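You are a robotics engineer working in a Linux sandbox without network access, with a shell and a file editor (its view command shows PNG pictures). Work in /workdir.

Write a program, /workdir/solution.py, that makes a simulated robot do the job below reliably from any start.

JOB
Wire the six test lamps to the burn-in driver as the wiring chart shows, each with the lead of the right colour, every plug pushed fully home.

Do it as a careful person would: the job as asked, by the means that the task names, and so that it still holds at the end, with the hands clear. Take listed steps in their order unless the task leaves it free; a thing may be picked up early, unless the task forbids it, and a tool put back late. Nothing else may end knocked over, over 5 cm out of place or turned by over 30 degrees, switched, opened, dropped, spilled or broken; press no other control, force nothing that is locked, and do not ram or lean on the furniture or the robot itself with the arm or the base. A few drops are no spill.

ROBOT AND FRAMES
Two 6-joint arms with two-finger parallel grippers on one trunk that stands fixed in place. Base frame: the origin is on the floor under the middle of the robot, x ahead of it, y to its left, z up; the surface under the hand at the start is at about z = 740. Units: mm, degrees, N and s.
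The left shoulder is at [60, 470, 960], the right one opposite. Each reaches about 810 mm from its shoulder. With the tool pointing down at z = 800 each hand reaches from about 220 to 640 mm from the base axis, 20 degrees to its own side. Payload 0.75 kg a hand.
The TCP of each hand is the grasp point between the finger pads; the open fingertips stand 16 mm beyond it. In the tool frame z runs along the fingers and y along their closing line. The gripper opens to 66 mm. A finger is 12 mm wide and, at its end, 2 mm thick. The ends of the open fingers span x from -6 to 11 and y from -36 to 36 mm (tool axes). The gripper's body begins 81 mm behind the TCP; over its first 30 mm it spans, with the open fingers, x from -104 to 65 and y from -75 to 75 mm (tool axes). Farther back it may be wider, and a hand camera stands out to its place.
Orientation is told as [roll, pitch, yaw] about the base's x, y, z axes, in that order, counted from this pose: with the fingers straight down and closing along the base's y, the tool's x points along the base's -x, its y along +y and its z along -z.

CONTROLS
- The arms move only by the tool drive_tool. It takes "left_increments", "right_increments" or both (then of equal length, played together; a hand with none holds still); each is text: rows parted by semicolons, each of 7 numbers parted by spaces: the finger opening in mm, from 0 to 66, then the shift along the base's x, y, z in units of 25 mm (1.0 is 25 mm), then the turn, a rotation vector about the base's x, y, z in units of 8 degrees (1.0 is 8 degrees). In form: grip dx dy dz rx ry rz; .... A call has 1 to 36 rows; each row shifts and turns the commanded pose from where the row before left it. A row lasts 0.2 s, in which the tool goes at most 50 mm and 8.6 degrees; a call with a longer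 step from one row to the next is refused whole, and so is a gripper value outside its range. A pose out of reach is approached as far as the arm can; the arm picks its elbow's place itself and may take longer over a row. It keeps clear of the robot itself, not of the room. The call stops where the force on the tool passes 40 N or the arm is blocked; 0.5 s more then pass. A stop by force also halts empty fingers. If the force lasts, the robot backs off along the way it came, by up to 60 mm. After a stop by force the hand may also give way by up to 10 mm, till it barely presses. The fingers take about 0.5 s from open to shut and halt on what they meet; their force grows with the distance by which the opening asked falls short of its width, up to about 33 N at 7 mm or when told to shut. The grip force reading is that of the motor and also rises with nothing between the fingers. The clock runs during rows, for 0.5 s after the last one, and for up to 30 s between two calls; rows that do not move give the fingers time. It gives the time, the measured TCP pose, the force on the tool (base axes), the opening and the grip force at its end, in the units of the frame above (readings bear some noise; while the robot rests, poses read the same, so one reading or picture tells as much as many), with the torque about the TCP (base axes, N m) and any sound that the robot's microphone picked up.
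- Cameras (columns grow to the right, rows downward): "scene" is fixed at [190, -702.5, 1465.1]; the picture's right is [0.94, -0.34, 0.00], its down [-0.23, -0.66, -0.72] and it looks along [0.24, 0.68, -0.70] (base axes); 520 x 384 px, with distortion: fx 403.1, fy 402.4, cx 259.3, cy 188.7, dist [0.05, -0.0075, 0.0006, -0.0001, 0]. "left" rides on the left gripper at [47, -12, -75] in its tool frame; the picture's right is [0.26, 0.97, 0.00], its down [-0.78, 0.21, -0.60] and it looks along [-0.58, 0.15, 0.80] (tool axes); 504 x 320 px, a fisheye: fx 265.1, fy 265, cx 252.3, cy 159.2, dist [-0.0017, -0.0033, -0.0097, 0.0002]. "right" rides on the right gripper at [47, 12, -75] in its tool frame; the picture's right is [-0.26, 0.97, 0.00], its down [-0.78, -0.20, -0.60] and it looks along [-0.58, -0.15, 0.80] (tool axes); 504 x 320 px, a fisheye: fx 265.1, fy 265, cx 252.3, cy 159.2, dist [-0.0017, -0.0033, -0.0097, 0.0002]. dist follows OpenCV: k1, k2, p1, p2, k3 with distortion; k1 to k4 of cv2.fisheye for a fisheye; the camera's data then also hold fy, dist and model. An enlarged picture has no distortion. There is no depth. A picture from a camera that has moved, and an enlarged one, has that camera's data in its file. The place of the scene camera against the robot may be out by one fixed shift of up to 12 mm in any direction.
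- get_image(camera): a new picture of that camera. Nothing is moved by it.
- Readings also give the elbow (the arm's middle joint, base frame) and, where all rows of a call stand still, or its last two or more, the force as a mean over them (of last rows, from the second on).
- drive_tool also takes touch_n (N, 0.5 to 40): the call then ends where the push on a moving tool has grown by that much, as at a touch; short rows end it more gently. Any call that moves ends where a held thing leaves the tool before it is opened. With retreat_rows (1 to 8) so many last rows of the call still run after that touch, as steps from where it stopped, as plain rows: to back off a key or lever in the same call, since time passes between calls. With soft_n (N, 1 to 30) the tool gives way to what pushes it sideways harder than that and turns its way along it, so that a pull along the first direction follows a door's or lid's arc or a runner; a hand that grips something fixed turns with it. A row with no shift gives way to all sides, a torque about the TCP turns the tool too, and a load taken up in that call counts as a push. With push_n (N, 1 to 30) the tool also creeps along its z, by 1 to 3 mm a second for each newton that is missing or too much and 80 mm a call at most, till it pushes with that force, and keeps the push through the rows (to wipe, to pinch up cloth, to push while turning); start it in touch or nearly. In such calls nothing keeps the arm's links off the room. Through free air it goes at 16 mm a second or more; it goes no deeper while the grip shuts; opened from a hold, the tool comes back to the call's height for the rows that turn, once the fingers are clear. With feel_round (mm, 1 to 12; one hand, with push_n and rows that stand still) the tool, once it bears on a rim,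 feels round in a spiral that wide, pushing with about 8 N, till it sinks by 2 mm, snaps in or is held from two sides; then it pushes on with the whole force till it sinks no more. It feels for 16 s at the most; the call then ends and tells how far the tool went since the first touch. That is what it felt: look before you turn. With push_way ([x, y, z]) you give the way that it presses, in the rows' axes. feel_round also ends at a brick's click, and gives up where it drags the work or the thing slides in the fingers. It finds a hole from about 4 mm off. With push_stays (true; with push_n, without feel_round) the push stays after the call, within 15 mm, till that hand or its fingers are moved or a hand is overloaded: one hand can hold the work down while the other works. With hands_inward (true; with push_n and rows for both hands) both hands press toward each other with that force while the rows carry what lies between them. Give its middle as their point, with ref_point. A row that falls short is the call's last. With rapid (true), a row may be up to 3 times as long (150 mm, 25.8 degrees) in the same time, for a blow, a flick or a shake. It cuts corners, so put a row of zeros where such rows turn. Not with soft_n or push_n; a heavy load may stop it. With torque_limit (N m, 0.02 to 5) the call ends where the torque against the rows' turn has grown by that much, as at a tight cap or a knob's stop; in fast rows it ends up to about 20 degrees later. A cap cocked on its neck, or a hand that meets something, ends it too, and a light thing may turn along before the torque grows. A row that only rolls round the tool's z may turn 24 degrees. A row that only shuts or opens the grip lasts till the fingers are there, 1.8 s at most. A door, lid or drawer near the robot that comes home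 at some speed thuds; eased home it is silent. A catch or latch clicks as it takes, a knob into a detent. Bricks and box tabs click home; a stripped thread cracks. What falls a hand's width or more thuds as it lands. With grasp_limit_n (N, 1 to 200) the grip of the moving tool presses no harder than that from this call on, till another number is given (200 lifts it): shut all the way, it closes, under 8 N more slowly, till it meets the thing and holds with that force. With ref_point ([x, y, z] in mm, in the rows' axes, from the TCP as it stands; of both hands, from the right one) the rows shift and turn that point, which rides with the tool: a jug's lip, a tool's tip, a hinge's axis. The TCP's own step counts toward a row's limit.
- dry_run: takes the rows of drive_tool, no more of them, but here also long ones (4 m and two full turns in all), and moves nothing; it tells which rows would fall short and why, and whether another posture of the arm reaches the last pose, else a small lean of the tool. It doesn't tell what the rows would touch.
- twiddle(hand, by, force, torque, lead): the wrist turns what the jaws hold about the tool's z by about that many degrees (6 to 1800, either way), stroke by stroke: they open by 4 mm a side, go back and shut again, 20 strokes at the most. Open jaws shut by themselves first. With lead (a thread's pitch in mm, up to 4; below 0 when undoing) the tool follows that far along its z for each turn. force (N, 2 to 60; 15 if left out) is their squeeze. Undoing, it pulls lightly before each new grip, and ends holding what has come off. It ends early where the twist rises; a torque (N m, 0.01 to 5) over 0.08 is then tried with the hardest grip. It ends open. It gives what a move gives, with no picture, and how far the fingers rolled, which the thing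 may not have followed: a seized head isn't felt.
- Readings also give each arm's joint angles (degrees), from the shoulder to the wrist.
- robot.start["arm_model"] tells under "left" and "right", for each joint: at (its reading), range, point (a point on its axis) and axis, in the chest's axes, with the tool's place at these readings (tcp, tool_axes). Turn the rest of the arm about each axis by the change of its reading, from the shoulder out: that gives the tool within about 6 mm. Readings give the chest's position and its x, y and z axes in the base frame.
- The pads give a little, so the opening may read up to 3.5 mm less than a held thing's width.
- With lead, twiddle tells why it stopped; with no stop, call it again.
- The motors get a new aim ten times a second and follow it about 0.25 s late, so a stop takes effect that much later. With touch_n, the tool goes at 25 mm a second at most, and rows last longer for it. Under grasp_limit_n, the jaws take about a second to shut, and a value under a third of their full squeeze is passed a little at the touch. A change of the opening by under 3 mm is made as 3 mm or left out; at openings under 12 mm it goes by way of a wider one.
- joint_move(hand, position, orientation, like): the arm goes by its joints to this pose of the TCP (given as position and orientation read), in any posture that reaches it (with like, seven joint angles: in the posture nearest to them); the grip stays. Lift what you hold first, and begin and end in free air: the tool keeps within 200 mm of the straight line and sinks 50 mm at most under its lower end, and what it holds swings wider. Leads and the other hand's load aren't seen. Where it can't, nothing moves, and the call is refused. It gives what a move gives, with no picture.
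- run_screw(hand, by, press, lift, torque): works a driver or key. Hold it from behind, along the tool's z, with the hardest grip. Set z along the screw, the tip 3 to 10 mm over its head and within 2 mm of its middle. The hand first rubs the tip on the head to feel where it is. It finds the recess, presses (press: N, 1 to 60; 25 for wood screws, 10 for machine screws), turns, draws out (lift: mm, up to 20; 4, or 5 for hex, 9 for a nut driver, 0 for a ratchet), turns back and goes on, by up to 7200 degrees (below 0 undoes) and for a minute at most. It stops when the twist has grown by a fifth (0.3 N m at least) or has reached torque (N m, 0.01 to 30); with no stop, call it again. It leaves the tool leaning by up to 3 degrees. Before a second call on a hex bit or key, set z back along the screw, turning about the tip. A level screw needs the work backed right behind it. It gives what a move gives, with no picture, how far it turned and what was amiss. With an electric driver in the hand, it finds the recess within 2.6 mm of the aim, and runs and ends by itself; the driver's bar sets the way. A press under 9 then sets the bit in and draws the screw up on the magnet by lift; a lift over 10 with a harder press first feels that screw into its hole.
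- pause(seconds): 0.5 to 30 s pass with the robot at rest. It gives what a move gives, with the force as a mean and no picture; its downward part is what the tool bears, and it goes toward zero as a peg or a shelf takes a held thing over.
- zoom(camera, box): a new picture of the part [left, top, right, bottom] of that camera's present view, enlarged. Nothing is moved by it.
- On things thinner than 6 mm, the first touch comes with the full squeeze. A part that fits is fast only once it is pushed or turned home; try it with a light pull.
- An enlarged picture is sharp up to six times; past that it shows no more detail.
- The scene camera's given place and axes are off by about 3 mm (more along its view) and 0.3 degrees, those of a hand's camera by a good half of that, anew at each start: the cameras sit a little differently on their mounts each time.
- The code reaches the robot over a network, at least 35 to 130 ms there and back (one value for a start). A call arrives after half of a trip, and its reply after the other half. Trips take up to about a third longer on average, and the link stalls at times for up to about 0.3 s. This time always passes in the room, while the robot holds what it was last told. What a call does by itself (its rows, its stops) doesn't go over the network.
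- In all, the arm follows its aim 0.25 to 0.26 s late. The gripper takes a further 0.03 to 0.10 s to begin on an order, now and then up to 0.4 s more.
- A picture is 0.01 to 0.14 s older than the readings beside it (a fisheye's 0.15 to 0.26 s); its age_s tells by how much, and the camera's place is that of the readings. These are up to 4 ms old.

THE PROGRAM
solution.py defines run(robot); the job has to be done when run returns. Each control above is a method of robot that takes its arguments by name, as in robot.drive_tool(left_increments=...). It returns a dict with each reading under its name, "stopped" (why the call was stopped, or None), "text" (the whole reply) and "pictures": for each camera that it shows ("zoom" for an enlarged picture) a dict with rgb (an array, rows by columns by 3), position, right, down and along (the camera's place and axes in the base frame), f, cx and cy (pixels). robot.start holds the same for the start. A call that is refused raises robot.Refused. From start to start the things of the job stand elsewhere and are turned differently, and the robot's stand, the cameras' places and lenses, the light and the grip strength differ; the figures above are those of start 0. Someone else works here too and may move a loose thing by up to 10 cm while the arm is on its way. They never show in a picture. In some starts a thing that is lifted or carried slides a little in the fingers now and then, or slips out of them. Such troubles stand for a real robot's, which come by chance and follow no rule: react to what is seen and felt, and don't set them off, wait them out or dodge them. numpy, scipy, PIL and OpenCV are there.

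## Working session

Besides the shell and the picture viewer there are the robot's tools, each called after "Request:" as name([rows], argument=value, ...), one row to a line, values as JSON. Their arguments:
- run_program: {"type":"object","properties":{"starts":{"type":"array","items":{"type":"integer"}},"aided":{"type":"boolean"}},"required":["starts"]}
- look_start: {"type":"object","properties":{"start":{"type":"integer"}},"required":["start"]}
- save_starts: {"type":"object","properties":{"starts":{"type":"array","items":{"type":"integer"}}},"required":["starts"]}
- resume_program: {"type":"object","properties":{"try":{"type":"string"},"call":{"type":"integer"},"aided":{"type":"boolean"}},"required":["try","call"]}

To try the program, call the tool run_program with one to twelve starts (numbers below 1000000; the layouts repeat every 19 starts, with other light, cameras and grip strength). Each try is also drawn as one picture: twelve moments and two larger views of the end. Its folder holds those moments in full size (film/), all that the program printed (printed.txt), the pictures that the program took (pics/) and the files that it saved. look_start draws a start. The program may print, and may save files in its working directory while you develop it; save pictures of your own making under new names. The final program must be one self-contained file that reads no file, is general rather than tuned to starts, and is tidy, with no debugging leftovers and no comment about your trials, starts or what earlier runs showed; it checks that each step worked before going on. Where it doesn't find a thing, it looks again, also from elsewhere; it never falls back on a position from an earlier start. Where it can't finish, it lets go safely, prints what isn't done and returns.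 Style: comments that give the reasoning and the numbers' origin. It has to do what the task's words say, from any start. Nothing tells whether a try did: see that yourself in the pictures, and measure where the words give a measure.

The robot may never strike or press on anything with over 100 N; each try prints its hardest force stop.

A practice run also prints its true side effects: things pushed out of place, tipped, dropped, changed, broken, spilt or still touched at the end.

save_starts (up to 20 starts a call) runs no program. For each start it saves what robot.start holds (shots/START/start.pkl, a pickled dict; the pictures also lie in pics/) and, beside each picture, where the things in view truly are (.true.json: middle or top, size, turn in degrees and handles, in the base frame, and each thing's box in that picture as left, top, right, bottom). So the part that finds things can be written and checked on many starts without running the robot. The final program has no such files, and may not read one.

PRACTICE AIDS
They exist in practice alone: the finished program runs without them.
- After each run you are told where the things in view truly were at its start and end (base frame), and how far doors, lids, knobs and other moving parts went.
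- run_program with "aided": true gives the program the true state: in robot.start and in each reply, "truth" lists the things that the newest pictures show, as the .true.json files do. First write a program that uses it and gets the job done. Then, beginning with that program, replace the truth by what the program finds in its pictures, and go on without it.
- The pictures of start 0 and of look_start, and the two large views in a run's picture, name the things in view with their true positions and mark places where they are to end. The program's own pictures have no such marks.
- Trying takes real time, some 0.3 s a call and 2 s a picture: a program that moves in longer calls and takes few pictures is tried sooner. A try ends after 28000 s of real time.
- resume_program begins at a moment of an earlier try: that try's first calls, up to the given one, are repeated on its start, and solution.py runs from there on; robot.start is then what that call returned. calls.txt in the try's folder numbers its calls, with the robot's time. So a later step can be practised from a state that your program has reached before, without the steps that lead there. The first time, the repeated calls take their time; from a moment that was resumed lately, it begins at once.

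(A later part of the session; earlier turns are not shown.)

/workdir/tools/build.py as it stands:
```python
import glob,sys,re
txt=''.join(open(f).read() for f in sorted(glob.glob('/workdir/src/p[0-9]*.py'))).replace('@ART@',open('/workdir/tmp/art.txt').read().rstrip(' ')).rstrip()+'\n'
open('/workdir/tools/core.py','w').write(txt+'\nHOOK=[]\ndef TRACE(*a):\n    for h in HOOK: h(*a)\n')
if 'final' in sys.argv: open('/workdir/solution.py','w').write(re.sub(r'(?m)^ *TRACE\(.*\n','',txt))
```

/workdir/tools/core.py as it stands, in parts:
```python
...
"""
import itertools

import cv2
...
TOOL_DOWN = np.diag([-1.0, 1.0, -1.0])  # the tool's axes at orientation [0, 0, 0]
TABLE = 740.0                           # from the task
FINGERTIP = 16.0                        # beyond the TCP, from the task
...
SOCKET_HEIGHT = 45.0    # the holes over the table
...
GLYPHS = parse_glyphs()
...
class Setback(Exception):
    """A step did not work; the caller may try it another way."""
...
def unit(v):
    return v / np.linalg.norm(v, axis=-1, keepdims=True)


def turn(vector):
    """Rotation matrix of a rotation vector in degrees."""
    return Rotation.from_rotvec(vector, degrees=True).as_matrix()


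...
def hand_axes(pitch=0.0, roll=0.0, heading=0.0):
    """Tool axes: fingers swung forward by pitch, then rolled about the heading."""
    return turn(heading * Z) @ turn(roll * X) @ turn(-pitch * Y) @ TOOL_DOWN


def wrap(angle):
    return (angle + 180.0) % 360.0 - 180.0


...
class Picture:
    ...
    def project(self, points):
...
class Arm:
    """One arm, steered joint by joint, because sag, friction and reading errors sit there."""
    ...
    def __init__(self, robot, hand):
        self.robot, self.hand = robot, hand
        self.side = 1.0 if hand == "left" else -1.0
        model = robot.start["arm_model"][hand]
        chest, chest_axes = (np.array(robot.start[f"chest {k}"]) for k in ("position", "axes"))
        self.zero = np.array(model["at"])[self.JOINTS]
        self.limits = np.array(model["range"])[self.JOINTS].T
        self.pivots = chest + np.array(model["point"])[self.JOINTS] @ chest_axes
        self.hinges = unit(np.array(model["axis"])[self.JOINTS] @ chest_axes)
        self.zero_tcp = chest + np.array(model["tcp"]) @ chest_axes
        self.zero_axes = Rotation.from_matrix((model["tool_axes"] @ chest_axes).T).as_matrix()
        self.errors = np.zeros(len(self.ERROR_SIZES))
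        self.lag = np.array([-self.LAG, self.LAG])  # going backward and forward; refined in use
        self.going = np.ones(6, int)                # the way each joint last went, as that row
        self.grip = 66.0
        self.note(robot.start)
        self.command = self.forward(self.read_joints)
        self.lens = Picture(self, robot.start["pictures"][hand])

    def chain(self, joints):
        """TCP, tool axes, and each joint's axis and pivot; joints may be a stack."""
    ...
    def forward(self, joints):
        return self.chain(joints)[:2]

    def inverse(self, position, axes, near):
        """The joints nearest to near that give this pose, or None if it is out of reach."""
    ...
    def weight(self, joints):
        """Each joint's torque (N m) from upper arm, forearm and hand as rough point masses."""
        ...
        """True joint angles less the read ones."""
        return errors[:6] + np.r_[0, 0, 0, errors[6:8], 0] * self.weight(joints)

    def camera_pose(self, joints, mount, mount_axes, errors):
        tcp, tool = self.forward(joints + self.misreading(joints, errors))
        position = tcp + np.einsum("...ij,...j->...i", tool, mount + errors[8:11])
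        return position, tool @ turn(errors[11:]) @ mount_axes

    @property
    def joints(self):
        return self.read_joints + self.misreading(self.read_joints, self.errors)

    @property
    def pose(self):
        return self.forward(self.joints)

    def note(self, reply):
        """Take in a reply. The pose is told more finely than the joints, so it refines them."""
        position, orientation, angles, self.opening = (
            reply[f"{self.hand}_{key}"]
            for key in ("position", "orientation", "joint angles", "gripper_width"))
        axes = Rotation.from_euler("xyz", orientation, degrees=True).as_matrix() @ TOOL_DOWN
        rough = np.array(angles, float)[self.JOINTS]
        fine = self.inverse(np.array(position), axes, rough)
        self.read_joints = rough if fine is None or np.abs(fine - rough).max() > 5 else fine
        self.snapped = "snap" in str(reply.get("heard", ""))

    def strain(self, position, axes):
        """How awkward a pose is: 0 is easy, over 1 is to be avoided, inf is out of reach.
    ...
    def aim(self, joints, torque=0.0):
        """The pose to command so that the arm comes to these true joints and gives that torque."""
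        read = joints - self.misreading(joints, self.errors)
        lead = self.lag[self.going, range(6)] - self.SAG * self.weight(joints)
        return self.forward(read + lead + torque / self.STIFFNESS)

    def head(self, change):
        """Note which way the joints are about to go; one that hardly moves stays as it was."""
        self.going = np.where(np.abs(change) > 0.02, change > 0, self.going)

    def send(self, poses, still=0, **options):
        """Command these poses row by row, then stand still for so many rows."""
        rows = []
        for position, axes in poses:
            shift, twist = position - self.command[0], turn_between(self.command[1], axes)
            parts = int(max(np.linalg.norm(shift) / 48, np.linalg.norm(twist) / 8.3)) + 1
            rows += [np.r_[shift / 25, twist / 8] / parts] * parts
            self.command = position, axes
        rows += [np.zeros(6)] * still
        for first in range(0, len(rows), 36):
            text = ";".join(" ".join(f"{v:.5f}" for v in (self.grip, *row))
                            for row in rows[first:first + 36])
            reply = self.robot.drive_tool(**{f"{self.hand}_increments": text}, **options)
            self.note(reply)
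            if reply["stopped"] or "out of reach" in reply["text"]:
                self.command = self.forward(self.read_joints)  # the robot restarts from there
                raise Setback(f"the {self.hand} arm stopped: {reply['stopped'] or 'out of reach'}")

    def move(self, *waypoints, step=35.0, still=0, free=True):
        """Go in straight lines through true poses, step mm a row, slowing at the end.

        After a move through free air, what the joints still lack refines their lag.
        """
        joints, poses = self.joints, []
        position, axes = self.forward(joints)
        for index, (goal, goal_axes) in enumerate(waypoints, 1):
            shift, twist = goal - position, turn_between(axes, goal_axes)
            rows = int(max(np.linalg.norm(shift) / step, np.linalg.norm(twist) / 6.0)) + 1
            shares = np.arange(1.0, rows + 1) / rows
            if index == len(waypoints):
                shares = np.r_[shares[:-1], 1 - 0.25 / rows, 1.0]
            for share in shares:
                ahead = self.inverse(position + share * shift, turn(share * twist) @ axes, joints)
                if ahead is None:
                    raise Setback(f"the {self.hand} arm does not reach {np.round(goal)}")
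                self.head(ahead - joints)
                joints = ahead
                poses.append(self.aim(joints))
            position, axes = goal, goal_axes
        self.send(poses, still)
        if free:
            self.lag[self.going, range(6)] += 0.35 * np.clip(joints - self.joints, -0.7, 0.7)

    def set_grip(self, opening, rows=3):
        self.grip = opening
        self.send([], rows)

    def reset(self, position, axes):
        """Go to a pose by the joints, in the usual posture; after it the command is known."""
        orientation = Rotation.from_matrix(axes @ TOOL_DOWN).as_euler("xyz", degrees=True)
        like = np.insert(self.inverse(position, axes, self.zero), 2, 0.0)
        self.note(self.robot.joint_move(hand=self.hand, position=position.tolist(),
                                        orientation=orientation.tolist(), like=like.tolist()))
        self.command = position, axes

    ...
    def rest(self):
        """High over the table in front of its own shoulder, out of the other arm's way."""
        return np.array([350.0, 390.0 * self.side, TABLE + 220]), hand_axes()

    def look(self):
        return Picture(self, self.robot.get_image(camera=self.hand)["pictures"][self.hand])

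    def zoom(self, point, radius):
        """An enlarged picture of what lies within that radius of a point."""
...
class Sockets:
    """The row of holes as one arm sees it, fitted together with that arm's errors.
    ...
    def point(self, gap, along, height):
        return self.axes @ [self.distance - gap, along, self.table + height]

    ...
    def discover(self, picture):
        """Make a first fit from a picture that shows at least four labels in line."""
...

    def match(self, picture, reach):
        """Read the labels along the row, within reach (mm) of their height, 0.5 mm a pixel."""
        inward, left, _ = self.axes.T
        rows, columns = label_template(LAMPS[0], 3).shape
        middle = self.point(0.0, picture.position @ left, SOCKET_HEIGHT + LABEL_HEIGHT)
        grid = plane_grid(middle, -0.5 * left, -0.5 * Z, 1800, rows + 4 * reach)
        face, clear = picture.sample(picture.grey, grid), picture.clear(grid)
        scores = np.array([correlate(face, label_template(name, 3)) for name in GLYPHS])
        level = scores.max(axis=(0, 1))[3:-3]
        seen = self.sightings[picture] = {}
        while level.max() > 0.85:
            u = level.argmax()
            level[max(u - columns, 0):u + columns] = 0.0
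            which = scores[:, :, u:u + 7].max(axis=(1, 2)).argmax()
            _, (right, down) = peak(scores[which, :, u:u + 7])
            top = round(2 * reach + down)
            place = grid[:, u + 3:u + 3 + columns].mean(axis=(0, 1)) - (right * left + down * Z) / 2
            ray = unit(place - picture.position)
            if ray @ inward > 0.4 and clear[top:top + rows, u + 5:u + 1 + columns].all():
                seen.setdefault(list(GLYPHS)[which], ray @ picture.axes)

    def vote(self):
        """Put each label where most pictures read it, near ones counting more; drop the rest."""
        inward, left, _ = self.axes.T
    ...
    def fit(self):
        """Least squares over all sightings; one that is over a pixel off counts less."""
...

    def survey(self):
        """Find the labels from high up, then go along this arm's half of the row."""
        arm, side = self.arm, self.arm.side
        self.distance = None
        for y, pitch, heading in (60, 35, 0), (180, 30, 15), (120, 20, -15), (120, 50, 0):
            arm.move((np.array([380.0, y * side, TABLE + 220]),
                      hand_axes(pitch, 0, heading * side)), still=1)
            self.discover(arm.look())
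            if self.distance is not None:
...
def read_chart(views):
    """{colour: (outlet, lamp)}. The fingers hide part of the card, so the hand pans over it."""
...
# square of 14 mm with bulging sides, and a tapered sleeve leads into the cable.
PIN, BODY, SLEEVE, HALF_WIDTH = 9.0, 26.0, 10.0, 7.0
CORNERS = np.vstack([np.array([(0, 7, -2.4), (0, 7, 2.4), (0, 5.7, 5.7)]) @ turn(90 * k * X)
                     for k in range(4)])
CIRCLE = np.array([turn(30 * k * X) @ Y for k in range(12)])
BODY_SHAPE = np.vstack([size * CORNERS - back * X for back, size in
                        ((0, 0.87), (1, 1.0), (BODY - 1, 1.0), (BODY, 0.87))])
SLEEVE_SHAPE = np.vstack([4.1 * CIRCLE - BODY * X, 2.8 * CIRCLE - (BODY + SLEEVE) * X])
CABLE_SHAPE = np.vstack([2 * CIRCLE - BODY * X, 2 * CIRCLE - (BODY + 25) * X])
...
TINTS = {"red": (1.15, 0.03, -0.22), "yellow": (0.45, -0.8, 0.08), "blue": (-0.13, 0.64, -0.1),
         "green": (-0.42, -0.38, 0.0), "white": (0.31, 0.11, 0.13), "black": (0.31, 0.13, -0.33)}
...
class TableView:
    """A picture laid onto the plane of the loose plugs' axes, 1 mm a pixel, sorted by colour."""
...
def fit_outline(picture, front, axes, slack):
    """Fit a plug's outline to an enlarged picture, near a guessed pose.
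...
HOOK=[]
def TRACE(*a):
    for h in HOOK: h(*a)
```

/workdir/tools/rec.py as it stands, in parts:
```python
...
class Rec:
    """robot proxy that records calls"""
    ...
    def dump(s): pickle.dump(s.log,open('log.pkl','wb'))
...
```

View /workdir/tmp/m.png

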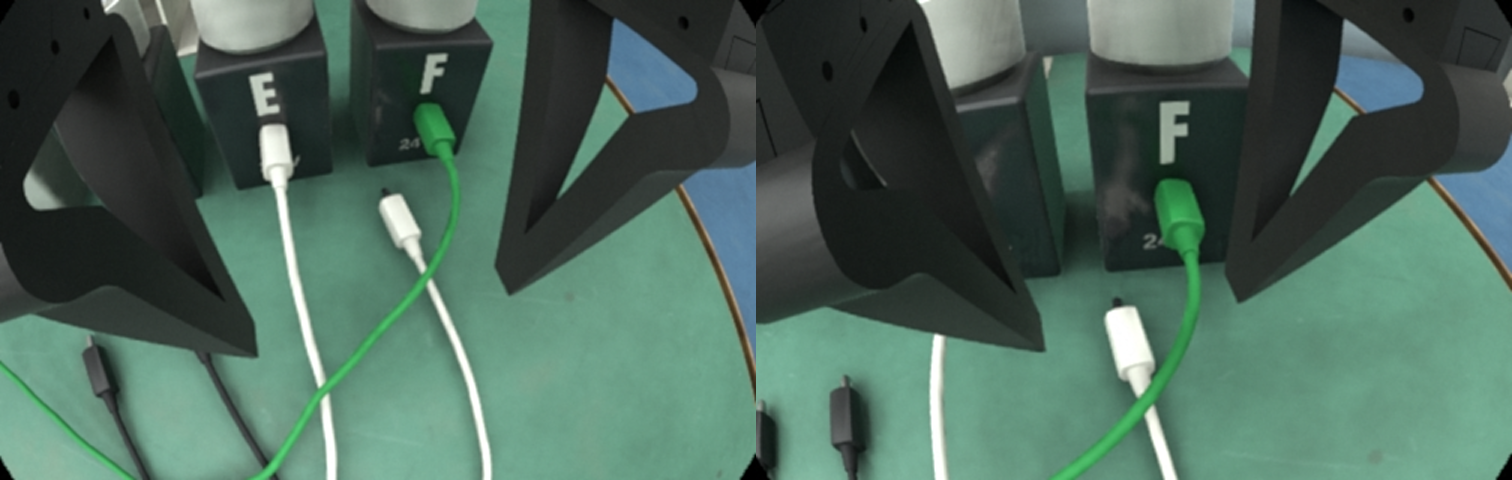

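```bash
cd /workdir && python3 - <<'E'
import re
def sub(f,a,b):
    t=open(f).read();assert t.count(a)==1,(f,a,t.count(a));open(f,'w').write(t.replace(a,b))
sub('src/p1_base.py','import itertools\n','import functools\nimport itertools\n')
f='src/p2_arm.py'
sub(f,'''        self.grip = 66.0
        self.note(robot.start)
        self.command = self.forward(self.read_joints)
''','''        self.grip, self.snapped = 66.0, False
        self.note(robot.start)
        self.guess_command()
''')
sub(f,'''        self.snapped = "snap" in str(reply.get("heard", ""))
''','''        self.snapped |= "snap" in str(reply.get("heard", ""))

    def guess_command(self):
        """After a stop the robot goes on from the command that holds the arm where it is."""
        self.command = self.forward(self.read_joints - self.SAG * self.weight(self.read_joints))
        self.command_known = False
''')
sub(f,'''                self.command = self.forward(self.read_joints)  # the robot restarts from there
''','''                self.guess_command()
''')
sub(f,'''        if free:
            self.lag[self.going, range(6)] += 0.35 *''','''        if free and self.command_known:
            self.lag[self.going, range(6)] += 0.25 *''')
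t=open(f).read();i=t.index('    def reset(');j=t.index('    @property\n    def rest')
t=t[:i]+'''    def settle_command(self):
        """Rows are only steps, so a joint move to the spot (in free air) fixes their origin."""
        if self.command_known:
            return
        position, axes = self.command[0] + 5 * Z, self.command[1]
        orientation = Rotation.from_matrix(axes @ TOOL_DOWN).as_euler("xyz", degrees=True)
        try:
            self.note(self.robot.joint_move(
                hand=self.hand, position=position.tolist(), orientation=orientation.tolist(),
                like=np.insert(self.read_joints, 2, 0.0).tolist()))
        except self.robot.Refused:
            return  # the guess is good to a few millimetres, and will do till the next time
        self.command, self.command_known = (position, axes), True

'''+t[j:]
open(f,'w').write(t)
f='src/p3_rig.py'
sub(f,'''    def match(self, picture, reach):
        """Read the labels along the row, within reach (mm) of their height, 0.5 mm a pixel."""''','''    def match(self, picture, reach, gap=0.0):
        """Sight the labels along the row, within reach (mm) of their height, 0.5 mm a pixel."""''')
sub(f,'middle = self.point(0.0, picture.position @ left, SOCKET','middle = self.point(gap, picture.position @ left, SOCKET')
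sub(f,'        seen = self.sightings[picture] = {}\n','        seen = {}\n')
sub(f,'''ray @ picture.axes)

    def vote''','''ray @ picture.axes)
        return seen

    def vote''')
t=open(f).read();i=t.index('    def survey(');j=t.index('\n\n# -----',i)
t=t[:i]+'''    def stand(self, gap, along, height, pitch, roll, heading):
        """A pose in front of the row; roll and heading count toward the arm's own side."""
        side = self.arm.side
        return (self.point(gap, along, height),
                hand_axes(pitch, -roll * side, self.heading + heading * side))

    def sight_from(self, pose):
        """Add a picture to the fit. The distance may still be off, and with it the labels' size."""
        self.arm.move(pose, still=1)
        picture = self.arm.look()
        gaps = (0, 14, -14, 28, -28) if len(self.sightings) < 4 else (0,)
        self.sightings[picture] = max((self.match(picture, 25, gap) for gap in gaps), key=len)
        self.fit()

    def survey(self):
        """Find the labels from high up, go along this arm's half of the row, then visit each."""
        arm, side = self.arm, self.arm.side
        self.distance = None
        for y, pitch, heading in (60, 35, 0), (180, 30, 15), (120, 20, -15), (120, 50, 0):
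            arm.move((np.array([380.0, y * side, TABLE + 220]),
                      hand_axes(pitch, 0, heading * side)), still=1)
            self.discover(arm.look())
            if self.distance is not None:
                break
        else:
            raise Setback(f"the {arm.hand} camera did not find the sockets")
        # The wrist's errors show only if it turns, so the hand leans another way at each stop.
        # Share of the way out, gap, height, pitch, roll and heading:
        for share, gap, *lean in ((0.0, 90, 150, 38, 0, 0), (0.0, 70, 120, 35, 10, -20),
                                  (0.0, 45, 110, 30, 25, 0), (0.25, 60, 120, 35, -10, 15),
                                  (0.5, 70, 125, 40, 20, 0), (0.7, 45, 120, 25, -15, -20),
                                  (0.85, 60, 125, 30, 10, 20)):
            far = max(side * y for y in self.along.values())
            pose = self.stand(gap, side * (35 + share * (far - 35)), *lean)
            if arm.strain(*pose) < 3:
                self.sight_from(pose)
        if sum(map(bool, self.sightings.values())) < 4:
            raise Setback(f"the {arm.hand} camera saw too few labels to go closer")
        for out in sorted((side * y for y in self.along.values() if side * y > -25), reverse=True):
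            poses = [self.stand(50, side * out, 65, 15, roll, 0) for roll in (0, 8, 16, 24, 32)]
            self.sight_from(min(poses, key=lambda pose: max(arm.strain(*pose), 0.7)))
        self.sightings = {picture: self.match(picture, 5) for picture in self.sightings}
        self.fit()
        TRACE("survey", self)
'''+t[j:]
open(f,'w').write(t)
f='src/p4_plug.py'
sub(f,'9.0, 26.0, 10.0, 7.0','9.0, 26.0, 9.6, 7.0')
sub(f,'(0, 7, -2.4), (0, 7, 2.4), (0, 5.7, 5.7)','(0, 7, -2.2), (0, 7, 2.2), (0, 5.75, 5.75)')
sub(f,'((0, 0.87), (1, 1.0), (BODY - 1, 1.0), (BODY, 0.87))','((0, 0.9), (1, 1.0), (BODY - 1, 1.0), (BODY, 0.9))')
sub(f,'4.1 * CIRCLE - BODY * X, 2.8 *','4.35 * CIRCLE - BODY * X, 2.9 *')
t=open(f).read().rstrip()+'''

    def free_spot(self, wanted):
        """A place near the wanted one with bare mat all round, to lay a plug on."""
        bare = np.uint8(self.seen & (self.kind >= len(TINTS)))
        room = np.minimum(cv2.distanceTransform(cv2.medianBlur(bare, 3), cv2.DIST_L2, 3), 28)
        merit = room - 0.2 * np.linalg.norm(self.grid - wanted, axis=-1)
        return self.grid.reshape(-1, 3)[merit.argmax()]


'''
open(f,'w').write(t)
E
cat > src/p6_hand.py <<'E'
# ---------------------------------------------------------------- handling a plug

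# Corners of the hand that could meet a lamp (tool axes): knuckles, rail, housing and camera.
HAND_CORNERS = np.array([(x, side * y, z) for side in (-1, 1) for x, y, z in (
    (-26, 40, -45), (28, 40, -45), (-20, 77, -72), (22, 77, -72), (-30, 77, -95), (30, 77, -95),
    (-35, 25, -85), (-104, 25, -97), (65, 25, -70))])
LAMP_HEIGHT = 120.0
PITCHES = (10, 15, 20, 25, 30, 35)  # less: knuckles meet the panel; more: fingers meet the table
ROLLS = (0, 8, 16, 24)              # toward the arm's own shoulder, which shortens its reach
TWIST = np.linspace(0.0, 12.0, 5)   # the roll, row by row, that goes with a push


def planned_hold(pitch):
    """Where the plug's front face is to lie in the tool's axes, for a hand pitched like this.

    The fingertips end 1.5 mm over the table, and the knuckles 3 mm behind the front face.
    """
    sine, cosine = np.sin(np.radians(pitch)), np.cos(np.radians(pitch))
    ahead = max(15.0, 26 * cosine - 45 * sine + 3)
    below = FINGERTIP * cosine + 7.5 * sine + 1.5 - HALF_WIDTH
    return np.array([ahead, 0.0, -below]) @ hand_axes(pitch)


def grasp_pose(middle, heading, pitch):
    axes = hand_axes(pitch, 0, heading)
    return middle + BODY / 2 * turn(heading * Z)[:, 0] - axes @ planned_hold(pitch), axes


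def shifted(pose, shift):
    return pose[0] + shift, pose[1]


def backed(pose, distance):
    """The pose drawn back along the fingers."""
    return shifted(pose, -distance * pose[1][:, 2])


class Hand:
    """What one arm does with a plug."""

    def __init__(self, robot, hand):
        self.arm = Arm(robot, hand)
        self.sockets = Sockets(self.arm)
        self.front, self.pitch = None, None  # of the held plug, as in planned_hold
        self.source = None                   # the pose in which it was picked up

    def cost(self, pose):
        """The arm's strain in a pose; inf if the hand would touch a lamp or the driver."""
        corners = pose[0] + HAND_CORNERS @ pose[1].T
        low = corners[:, 2] < self.sockets.table + LAMP_HEIGHT + 3
        return np.inf if np.any(low & (self.sockets.gap(corners) < 2)) else self.arm.strain(*pose)

    def socket_pose(self, name, gap, roll, pitch=None):
        """The pose that holds a plug's front face that far before a hole, in line with it.

        It is for the held plug, or with a pitch for one that is held as planned.
        """
        front, pitch = (self.front, self.pitch) if pitch is None else (planned_hold(pitch), pitch)
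        axes = hand_axes(pitch, -roll * self.arm.side, self.sockets.heading)
        return self.sockets.point(gap, self.sockets.along[name], SOCKET_HEIGHT) - axes @ front, axes

    def best_roll(self, name, pitch):
        """(cost, roll) for plugging in there; only a hole seen from close by will do."""
        if self.sockets.trust.get(name, 0.0) < 0.9:
            return np.inf, 0
        return min((self.cost(self.socket_pose(name, 0, roll, pitch))
                    + roll / 100 + ((pitch - 22) / 25) ** 2, roll) for roll in ROLLS)

    def travel(self, pose, height=95.0, **options):
        """Go to a pose by way of that height over the table, above the plugs already in."""
        position, axes = self.arm.pose
        level = self.sockets.table + height
        over = [(np.r_[p[:2], level], a) for p, a in ((position, axes), pose) if p[2] < level - 2]
        self.arm.move(*over, pose, **options)

    def viewpoint(self, spot):
        """(cost, pose) to see a spot between the open fingertips, from 200 mm."""
        sight = np.array([-36.0, 12.0 * self.arm.side, 105.0])
        options = []
        for pitch, roll in itertools.product((-10, 0, 10, 20), (0, 15, 30)):
            axes = hand_axes(pitch, -roll * self.arm.side)
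            pose = spot - axes @ sight, axes
            options.append((self.cost(pose) + (pitch + 10 + roll) / 50, pose))
        return min(options, key=lambda option: option[0])

    def face(self, spot):
        cost, pose = self.viewpoint(spot)
        if cost == np.inf:
            raise Setback(f"the {self.arm.hand} camera cannot look at {np.round(spot)}")
        self.arm.grip = 66.0
        self.travel(pose, still=1)

    def holding(self):
        """The body is 14 mm wide and the pads give by up to 3.5 mm."""
        return self.arm.grip == 0 and 10.5 <= self.arm.opening <= 14.2

    def close_on(self, pose, pitch):
        """Shut the fingers where they are, which is only nearly the planned pose."""
        self.pitch = pitch
        self.front = planned_hold(pitch) + (pose[0] - self.arm.pose[0]) @ pose[1] * [1, 0, 1]
        self.arm.set_grip(0.0)
        if not self.holding():
            raise Setback(f"the fingers closed to {self.arm.opening} mm, which is no plug")

    def take(self, colour, middle, heading, pitch, lift=0.0):
        """Pick a plug up by its sides; it may have been moved, so look again from close by."""
        arm = self.arm
        arm.grip = 50.0
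        self.travel(backed(grasp_pose(middle, heading, pitch), 75), height=80, still=1)
        near = [plug for plug in TableView(arm.look(), self.sockets).plugs(colour)
                if np.linalg.norm((plug[0] - middle)[:2]) < 30 and abs(wrap(plug[1] - heading)) < 25]
        if not near:
            raise Setback(f"the {colour} plug is no longer where it was seen")
        middle, heading = min(near, key=lambda plug: np.linalg.norm(plug[0] - middle))
        pose = grasp_pose(middle, heading, pitch)
        # Other cables may hang over the plug. Shut fingers cannot straddle one; they come down
        # over the pin, sweep backward just above the body, and open only then.
        over = shifted(pose, (2 * HALF_WIDTH + 1.5 + lift) * Z)
        entries = (shifted(over, ahead * turn(heading * Z)[:, 0]) for ahead in (24, 16, 8))
        entry = next((p for p in entries if self.cost(p) < self.cost(over) + 1), over)
        arm.grip = 3.0
        arm.move(shifted(entry, 45 * Z), entry, over, step=20, free=False)
        TRACE("over", arm.pose[0] - over[0])
        arm.set_grip(25.0, 1)
        arm.move(shifted(pose, lift * Z), step=8, free=False)
        TRACE("down", arm.pose[0] - pose[0])
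        if arm.pose[0][2] - pose[0][2] > 4.5 + lift:
            raise Setback(f"the fingers do not get down beside the {colour} plug")
        self.close_on(pose, pitch)
        self.source = pose

    def measure_hold(self):
        """See how the plug lies in the fingers: it may have slid or tilted on the way."""
        tcp, tool = self.arm.pose
        front, axes = tcp + tool @ self.front, tool @ hand_axes(self.pitch).T
        picture = self.arm.zoom(front - 16 * axes[:, 0], 24)
        score, seen, tilt = fit_outline(picture, front, axes, 3)
        TRACE("hold", self, picture, front, axes, score, seen, tilt)
        if score < 0.5:
            raise Setback("the plug does not lie in the fingers as it should")
        self.front, self.pitch = (seen - tcp) @ tool, self.pitch - tilt

    def plug_gap(self):
        """How far the held plug's front face is from the panel."""
        tcp, tool = self.arm.pose
        return self.sockets.gap(tcp + tool @ self.front)

    def press(self, name, force, rolls, aside):
        """Push the plug along the hole with a force, while the hand goes through these rolls.

        The joints are springs: each is told to lead by what gives its share of that force.
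        Merely aiming deeper would tilt the plug, since the wrist is the softest.
        """
        arm, inward = self.arm, self.sockets.axes[:, 0]
        gap, joints, poses = self.plug_gap(), arm.joints, []
        for index, roll in enumerate(rolls):
            pose = shifted(self.socket_pose(name, gap - bool(index and force), roll), aside)
            ahead = arm.inverse(*pose, joints)
            if ahead is None:
                raise Setback(f"socket {name} is out of reach")
            if index:
                arm.head(ahead - joints)
                _, _, hinges, pivots = arm.chain(ahead)
                levers = (self.sockets.hole(name) - pivots) / 1000
                poses.append(arm.aim(ahead, np.sum(hinges * np.cross(levers, force * inward), 1)))
            joints = ahead
        try:
            arm.send(poses, still=1)
        except Setback:
            TRACE("stop")
            if not self.holding():  # else it was the joints' friction, added to the push
                raise
        TRACE("press", self, name, force, rolls[-1])

    def push_home(self, name, roll, aside=0.0):
        """Push harder stroke by stroke till the plug snaps; False if the pin is not in the hole.

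        Twisting frees both the pin and the joints from their friction. The way back is made
        without a push, as friction then adds to the force reading.
        """
        for force in (18, 23, 28, 33):
            if not self.arm.snapped:
                self.press(name, force, roll + TWIST, aside)
            if self.arm.snapped:
                return True
            self.press(name, 0, roll + TWIST[::-1], aside)
            if self.plug_gap() > PIN - 2.5:
                return False
        return True

    def plug_in(self, name):
        """Carry the held plug to a socket and push it in."""
        arm, (_, left, _) = self.arm, self.sockets.axes.T
        _, roll = self.best_roll(name, self.pitch)
        arm.snapped = False
        # The hole takes a pin that is 2 mm off. After a miss the next tries go round it.
        for aside in (0 * Z, 0 * Z, 2.5 * Z, -2.5 * Z, 2.5 * left, -2.5 * left):
            self.travel(shifted(self.socket_pose(name, 60, roll), 30 * Z), height=85, still=1)
            arm.settle_command()
            self.measure_hold()
            if self.cost(self.socket_pose(name, 2, roll)) > 4:
                raise Setback("the plug has slid too far in the fingers")
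            # Come down close to the panel, inside the cables that hang in front of it.
            near, nearer, touch = (shifted(self.socket_pose(name, gap, roll), aside)
                                   for gap in (20, PIN + 3, PIN - 3))
            arm.move(shifted(near, 25 * Z), near, step=20, free=False)
            arm.move(nearer, step=5)
            TRACE("before", self, name)
            arm.move(touch, step=3, free=False)
            self.press(name, 7, [roll, roll], aside)
            if self.plug_gap() < PIN - 0.5 and self.push_home(name, roll, aside):
                return self.let_go()
            arm.move(near, step=6, free=False)
        raise Setback(f"the pin did not find socket {name}")

    def push_again(self, name, gap):
        """Take hold of a plug that stands out of its socket by that gap, and push it home."""
        (_, roll), pitch = min((self.best_roll(name, pitch), pitch) for pitch in PITCHES)
        pose = self.socket_pose(name, gap, roll, pitch)
        self.arm.grip, self.arm.snapped = 22.0, False
        self.travel(backed(pose, 45))
        self.arm.move(pose, step=12, free=False)
        self.close_on(pose, pitch)
        self.push_home(name, roll)
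        self.let_go()

    def inspect(self, name):
        """How far the plug in a socket stands out from the panel; None if there is no plug."""
        inward = self.sockets.axes[:, 0]
        hole = self.sockets.hole(name)
        self.face(hole - 16 * inward)
        picture = self.arm.zoom(hole - 18 * inward, 28)
        score, front, tilt = fit_outline(picture, hole, self.sockets.axes, 0)
        sight = front - picture.position
        front += sight * (hole[2] - front[2]) / sight[2]
        TRACE("inspect", self, name, picture, score, front, tilt)
        return self.sockets.gap(front) if score > 0.4 else None

    def lay_down(self, pose):
        self.travel(shifted(pose, 2 * Z), free=False)
        self.let_go()

    def let_go(self):
        """Take the push off first, or the hand would spring forward as the fingers open."""
        self.source = None
        self.arm.send([self.arm.aim(self.arm.joints)])
        self.arm.set_grip(22.0, 2)
        self.arm.move(backed(self.arm.pose, 45), step=20, free=False)
        self.arm.settle_command()

    def recover(self):
        """After a setback: put a carried plug back, and get the open hand into free air."""
        for _ in range(4):
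            source, self.source = self.source, None
            try:
                if source and self.arm.opening > 2:
                    self.lay_down(source)
                elif self.arm.pose[0][2] < self.sockets.table + 80:
                    self.let_go()
                return self.arm.settle_command()
            except Setback as trouble:
                print(trouble)


E
rm src/p6_job.py
cat > src/p7_job.py <<'E'
# ---------------------------------------------------------------- the job

TRIES = 8  # for each socket


class Job:
    """Decides which plug goes next and with which hand, and keeps track of what is done."""

    def __init__(self, robot):
        self.hands = [Hand(robot, "left"), Hand(robot, "right")]
        self.busy = None                        # the hand that is over the work
        self.colours = {}                       # socket: the colour that the chart wants there
        self.holes = {}                         # socket: its place
        self.loose = {}                         # socket: where its plug was last seen
        self.home = set()
        self.tries = dict.fromkeys(GLYPHS, 0)

    def use(self, hand):
        """One hand works at a time; the other waits at its rest."""
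        if self.busy not in (None, hand):
            self.busy.travel(self.busy.arm.rest)
        self.busy = hand
        return hand

    def attempt(self, step, *arguments, times=1):
        """Run a step till it works, at most so many times; tell whether it did."""
        for _ in range(times):
            try:
                step(*arguments)
                return True
            except Setback as trouble:
                print(trouble)
                if self.busy:
                    self.busy.recover()
        return False

    def survey(self, hand):
        self.use(hand).arm.grip = 66.0
        hand.sockets.survey()

    def learn_wiring(self):
        chart = read_chart(self.use(hand).sockets for hand in self.hands[::-1])
        print("chart:", chart)
        for colour, names in chart.items():
            for name in names:
                sockets = self.hand_for(name).sockets
                if name in sockets.along:
                    self.colours[name], self.holes[name] = colour, sockets.hole(name)
                    self.loose[name] = sockets.point(100, sockets.along[name], HALF_WIDTH)

    def hand_for(self, name):
        return min(self.hands, key=lambda hand: min(hand.best_roll(name, p) for p in PITCHES))

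    def open_sockets(self, colour=None):
        """Those still to be filled, from right to left."""
        return sorted((name for name, wanted in self.colours.items()
                       if name not in self.home and colour in (None, wanted)),
                      key=lambda name: self.holes[name][1])

    def spots(self, gap):
        """Places to look at that cover a strip of the mat, from right to left."""
        return [self.hands[int(along > 0)].sockets.point(gap, along, HALF_WIDTH)
                for along in range(-360, 361, 120)]

    def view(self, spot, liked):
        hand = self.use(min(self.hands, key=lambda h: h.viewpoint(spot)[0] - 1.5 * (h is liked)))
        hand.face(spot)
        return TableView(hand.arm.look(), hand.sockets)

    def allot(self, view, colour):
        """{socket: plug} for the loose plugs of a colour in a view; their cable must not cross."""
        names = self.open_sockets(colour)
        plugs = sorted(view.plugs(colour), key=lambda plug: plug[0][1])
        for name in self.home & set(view.sockets.along):  # a plug in its socket is no loose one
            seated = view.sockets.hole(name) - BODY / 2 * X - view.picture.position
            plugs = [plug for plug in plugs if self.colours[name] != colour or
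                     np.linalg.norm(np.cross(unit(plug[0] - view.picture.position), seated)) > 14]
        if len(plugs) != len(names):
            pairs = sorted(itertools.product(names, plugs),
                           key=lambda pair: np.linalg.norm(self.loose[pair[0]] - pair[1][0]))[:1]
        else:
            pairs = list(zip(names, plugs))
        self.loose.update((name, middle) for name, (middle, _) in pairs)
        return dict(pairs)

    def scan(self):
        for spot in self.spots(70):
            view = self.view(spot, self.busy)
            for colour in TINTS:
                self.allot(view, colour)
        TRACE("scan", self.loose)

    def find(self, name):
        """The plug for a socket and the view that shows it: where it was, else anywhere."""
        last = self.loose[name]
        spots = self.spots(50) + self.spots(140)
        for spot in [last + 10 * X] + sorted(spots, key=lambda spot: np.linalg.norm(spot - last)):
            if min(hand.viewpoint(spot)[0] for hand in self.hands) < 5:
                view = self.view(spot, self.hand_for(name))
                found = self.allot(view, self.colours[name])
                if name in found:
                    return *found[name], view
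        self.tries[name] += 2
        raise Setback(f"no loose {self.colours[name]} plug was found for socket {name}")

    def harm(self, first, later):
        """How much harder the plug for one socket is to take once another socket is filled.

        A cable leaves its socket straight toward the robot, stiff at first and ever softer.
        A lead's far-going end also drags the other one along if that is still loose.
        """
        back, aside, _ = self.holes[first] - self.loose[later]
        covered = np.exp((40 - back) / 45 - (aside / (24 + 0.15 * abs(back))) ** 4)
        way, other_way = (abs(self.holes[name][1] - self.loose[name][1]) for name in (first, later))
        dragged = max(way - other_way, 0) / 600 * (self.colours[first] == self.colours[later])
        return covered + dragged + 0.25 * max(self.tries[first] - self.tries[later] - 1, 0)

    def next_socket(self):
        """The first of the order that does the least harm in all."""
        names = frozenset(name for name in self.open_sockets() if self.tries[name] < TRIES)
        harm = {pair: self.harm(*pair) for pair in itertools.permutations(names, 2)}

        @functools.cache
        def best(left):
            return min(((sum(harm[name, later] for later in left - {name})
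                         + best(left - {name})[0], name) for name in left), default=(0.0, None))

        return best(names)[1]

    def turn_round(self, name, middle, heading, view):
        """Lay a plug that cannot go in as it lies nearer to its socket, with the pin forward."""
        cost, pitch, hand = min(((hand.cost(grasp_pose(middle, heading, pitch)), pitch, hand)
                                 for hand in self.hands for pitch in PITCHES), key=lambda o: o[0])
        if cost > 6:
            raise Setback(f"the {self.colours[name]} plug lies out of reach")
        way = self.holes[name] - middle
        spot = view.free_spot(middle + (way[0] - 95) * X + np.clip(way[1], -60, 60) * Y)
        spot[2] = hand.sockets.table + HALF_WIDTH
        TRACE("turn", hand, pitch, spot)
        self.use(hand).take(self.colours[name], middle, heading, pitch)
        hand.lay_down(grasp_pose(spot, 0.0, pitch))
        self.loose[name] = spot

    def fill(self, name):
        middle, heading, view = self.find(name)
        cost, pitch, hand = min(
            ((hand.cost(grasp_pose(middle, heading, pitch)) + hand.best_roll(name, pitch)[0],
              pitch, hand) for hand in self.hands for pitch in PITCHES), key=lambda o: o[0])
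        TRACE("fill", self, name, middle, heading, cost, pitch, hand)
        if cost > 4.5:
            return self.turn_round(name, middle, heading, view)
        # Every other try grips 3 mm higher, above a cable that may lie against the plug.
        self.use(hand).take(self.colours[name], middle, heading, pitch, self.tries[name] % 2 * 3.0)
        try:
            hand.plug_in(name)
        except Setback as trouble:
            print(trouble)
            hand.recover()
            hand.arm.snapped = False
        if hand.arm.snapped:
            self.home.add(name)
        else:
            self.check(name)

    def check(self, name):
        """Look at a socket, and push its plug again unless it has snapped and still sits so."""
        hand = self.use(self.hand_for(name))
        gap = hand.inspect(name)
        if gap is not None and (gap > 3.0 or name not in self.home):
            hand.push_again(name, gap)
            gap = hand.inspect(name)
        if gap is not None and (gap <= 3.0 or hand.arm.snapped):
            self.home.add(name)
        else:
            self.home.discard(name)

    def work(self):
        for hand in self.hands:
            hand.arm.settle_command()
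            self.attempt(hand.travel, hand.arm.rest, times=2)
        if not (all(self.attempt(self.survey, hand, times=3) for hand in self.hands)
                and self.attempt(self.learn_wiring, times=2)):
            return
        self.attempt(self.scan, times=2)
        for _ in range(3):  # a cable may have pulled at a plug since, so all are looked over
            while name := self.next_socket():
                self.attempt(self.fill, name)
                self.tries[name] += 1
            before = set(self.home)
            for name in sorted(self.holes, key=lambda name: self.holes[name][1]):
                self.attempt(self.check, name, times=2)
            if self.home >= before:
                break


def run(robot):
    job = Job(robot)
    try:
        job.work()
    except robot.Refused as refusal:
        print("the robot refused a call:", refusal)
        if job.busy:
            job.busy.recover()
    job.attempt(job.use, None, times=3)
    missing = [name for name in GLYPHS if name not in job.home]
    print(f"Not done: no plug is home in {', '.join(missing)}." if missing
          else "All twelve plugs are home.")
    TRACE("end", job)
E
cat > tools/harness.py <<'E'
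import sys; sys.path.insert(0,'/workdir/tools')
import core
from core import *
from rec import *
def draw(z,front,axes,txt=''):
    im=np.uint8(z.rgb[...,::-1]).copy()
    for sh in BODY_SHAPE,SLEEVE_SHAPE:
        cv2.polylines(im,[cv2.convexHull(np.int32(16*z.project(front+sh@axes.T)))],True,(255,0,255),1,cv2.LINE_AA,4)
    cv2.putText(im,txt,(5,25),0,.8,(0,255,255),2)
    return im
def go(robot,body=None):
    R=Rec(robot);K=[];true={}
    def now(): return next((x['time_s'] for _,_,x in R.log[::-1] if 'time_s' in x),0)
    def P(*a): print(*a,end=' ')
    def v(x): return '('+','.join('%.1f'%c for c in x)+')'
    def hook(k,*a):
        if k=='survey':
            s=a[0];print(s.arm.hand,v([s.distance,s.heading,s.table]),' '.join('%s%.1f'%(n+':',t) for n,t in s.trust.items() if t>.5),'t',now())
        elif k=='scan': print({n:tuple(int(c) for c in p[:2]) for n,p in a[0].items()})
        elif k=='fill':
            j,n,m,hd,cost,p,h=a;P('\n#%d t%d'%(len(R.log),now()),j.colours[n],n,h.arm.hand[0],'(%d,%d,%d)'%(m[0],m[1],hd),'c%.1f p%d'%(cost,p))
            arms=[h.arm for h in j.hands];S=[h.sockets.sightings for h in j.hands]
            for h in j.hands:h.sockets.sightings={};h.arm.robot=None
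            pickle.dump((arms,j),open('state_%d.pkl'%(len(R.log)-1),'wb'))
            for h,s in zip(j.hands,S):h.sockets.sightings=s;h.arm.robot=R
        elif k=='over': P('o%.1f'%a[0][2])
        elif k=='down': P('d'+v(a[0]))
        elif k=='hold':
            h,z,f,ax,s,seen,t=a;P('h%.2f'%s+v((seen-f)@ax)+'%d'%t);cv2.imwrite('hold_%03d.jpg'%len(R.log),draw(z,seen,ax@turn(-t*Y),'%d %.2f'%(len(R.log),s)));K.append((k,len(R.log)-1,h.arm.hand,z.position,z.axes,f,ax,h.front,h.pitch))
        elif k=='before':
            h,n=a;p,T=h.arm.pose;P('b'+v(((p+T@h.front-h.sockets.hole(n))@h.sockets.axes)[1:]))
        elif k=='press':
            h,n,f,r=a;P('F%d:%.1f'%(f,h.plug_gap())+'!'*h.arm.snapped)
        elif k=='stop': P('STOP')
        elif k=='turn': P('TURN',a[0].arm.hand,a[1],v(a[2]))
        elif k=='inspect':
            h,n,z,s,f,t=a;P('I%s:%.2f'%(n,s)+v(((f-h.sockets.hole(n))@h.sockets.axes)[:2]));cv2.imwrite('insp_%03d.jpg'%len(R.log),draw(z,f,h.sockets.axes@turn(-t*Y),'%s %.2f'%(n,s)));K.append((k,len(R.log)-1,h.arm.hand,z.position,z.axes,h.sockets.hole(n),h.sockets.axes,n))
        elif k=='end':
            for _,_,x in R.log:
                for t in x.get('truth') or []: pass
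            print('t',now(),'calls',len(R.log),'heard',[str(x['heard'])[:30] for _,_,x in R.log if 'heard' in x and 'snap' not in str(x['heard'])],'snaps',sum('snap' in str(x.get('heard')) for _,_,x in R.log))
    HOOK.append(hook)
    try: (body or core.run)(R)
    finally: R.dump();pickle.dump(K,open('zooms.pkl','wb'))
E
cat > solution.py <<'E'
import sys; sys.path.insert(0,'/workdir/tools')
from harness import go
def run(robot): go(robot)
E
cp solution.py tools/sol_dev.py; python3 tools/build.py; python3 -c "
import sys; sys.path.insert(0,'tools'); import harness"; df -h /workdir | tail -1; du -sh runs/022_start0
```

```text
/dev/vda        252G  3.0G   79G   4% /
322M	runs/022_start0
```

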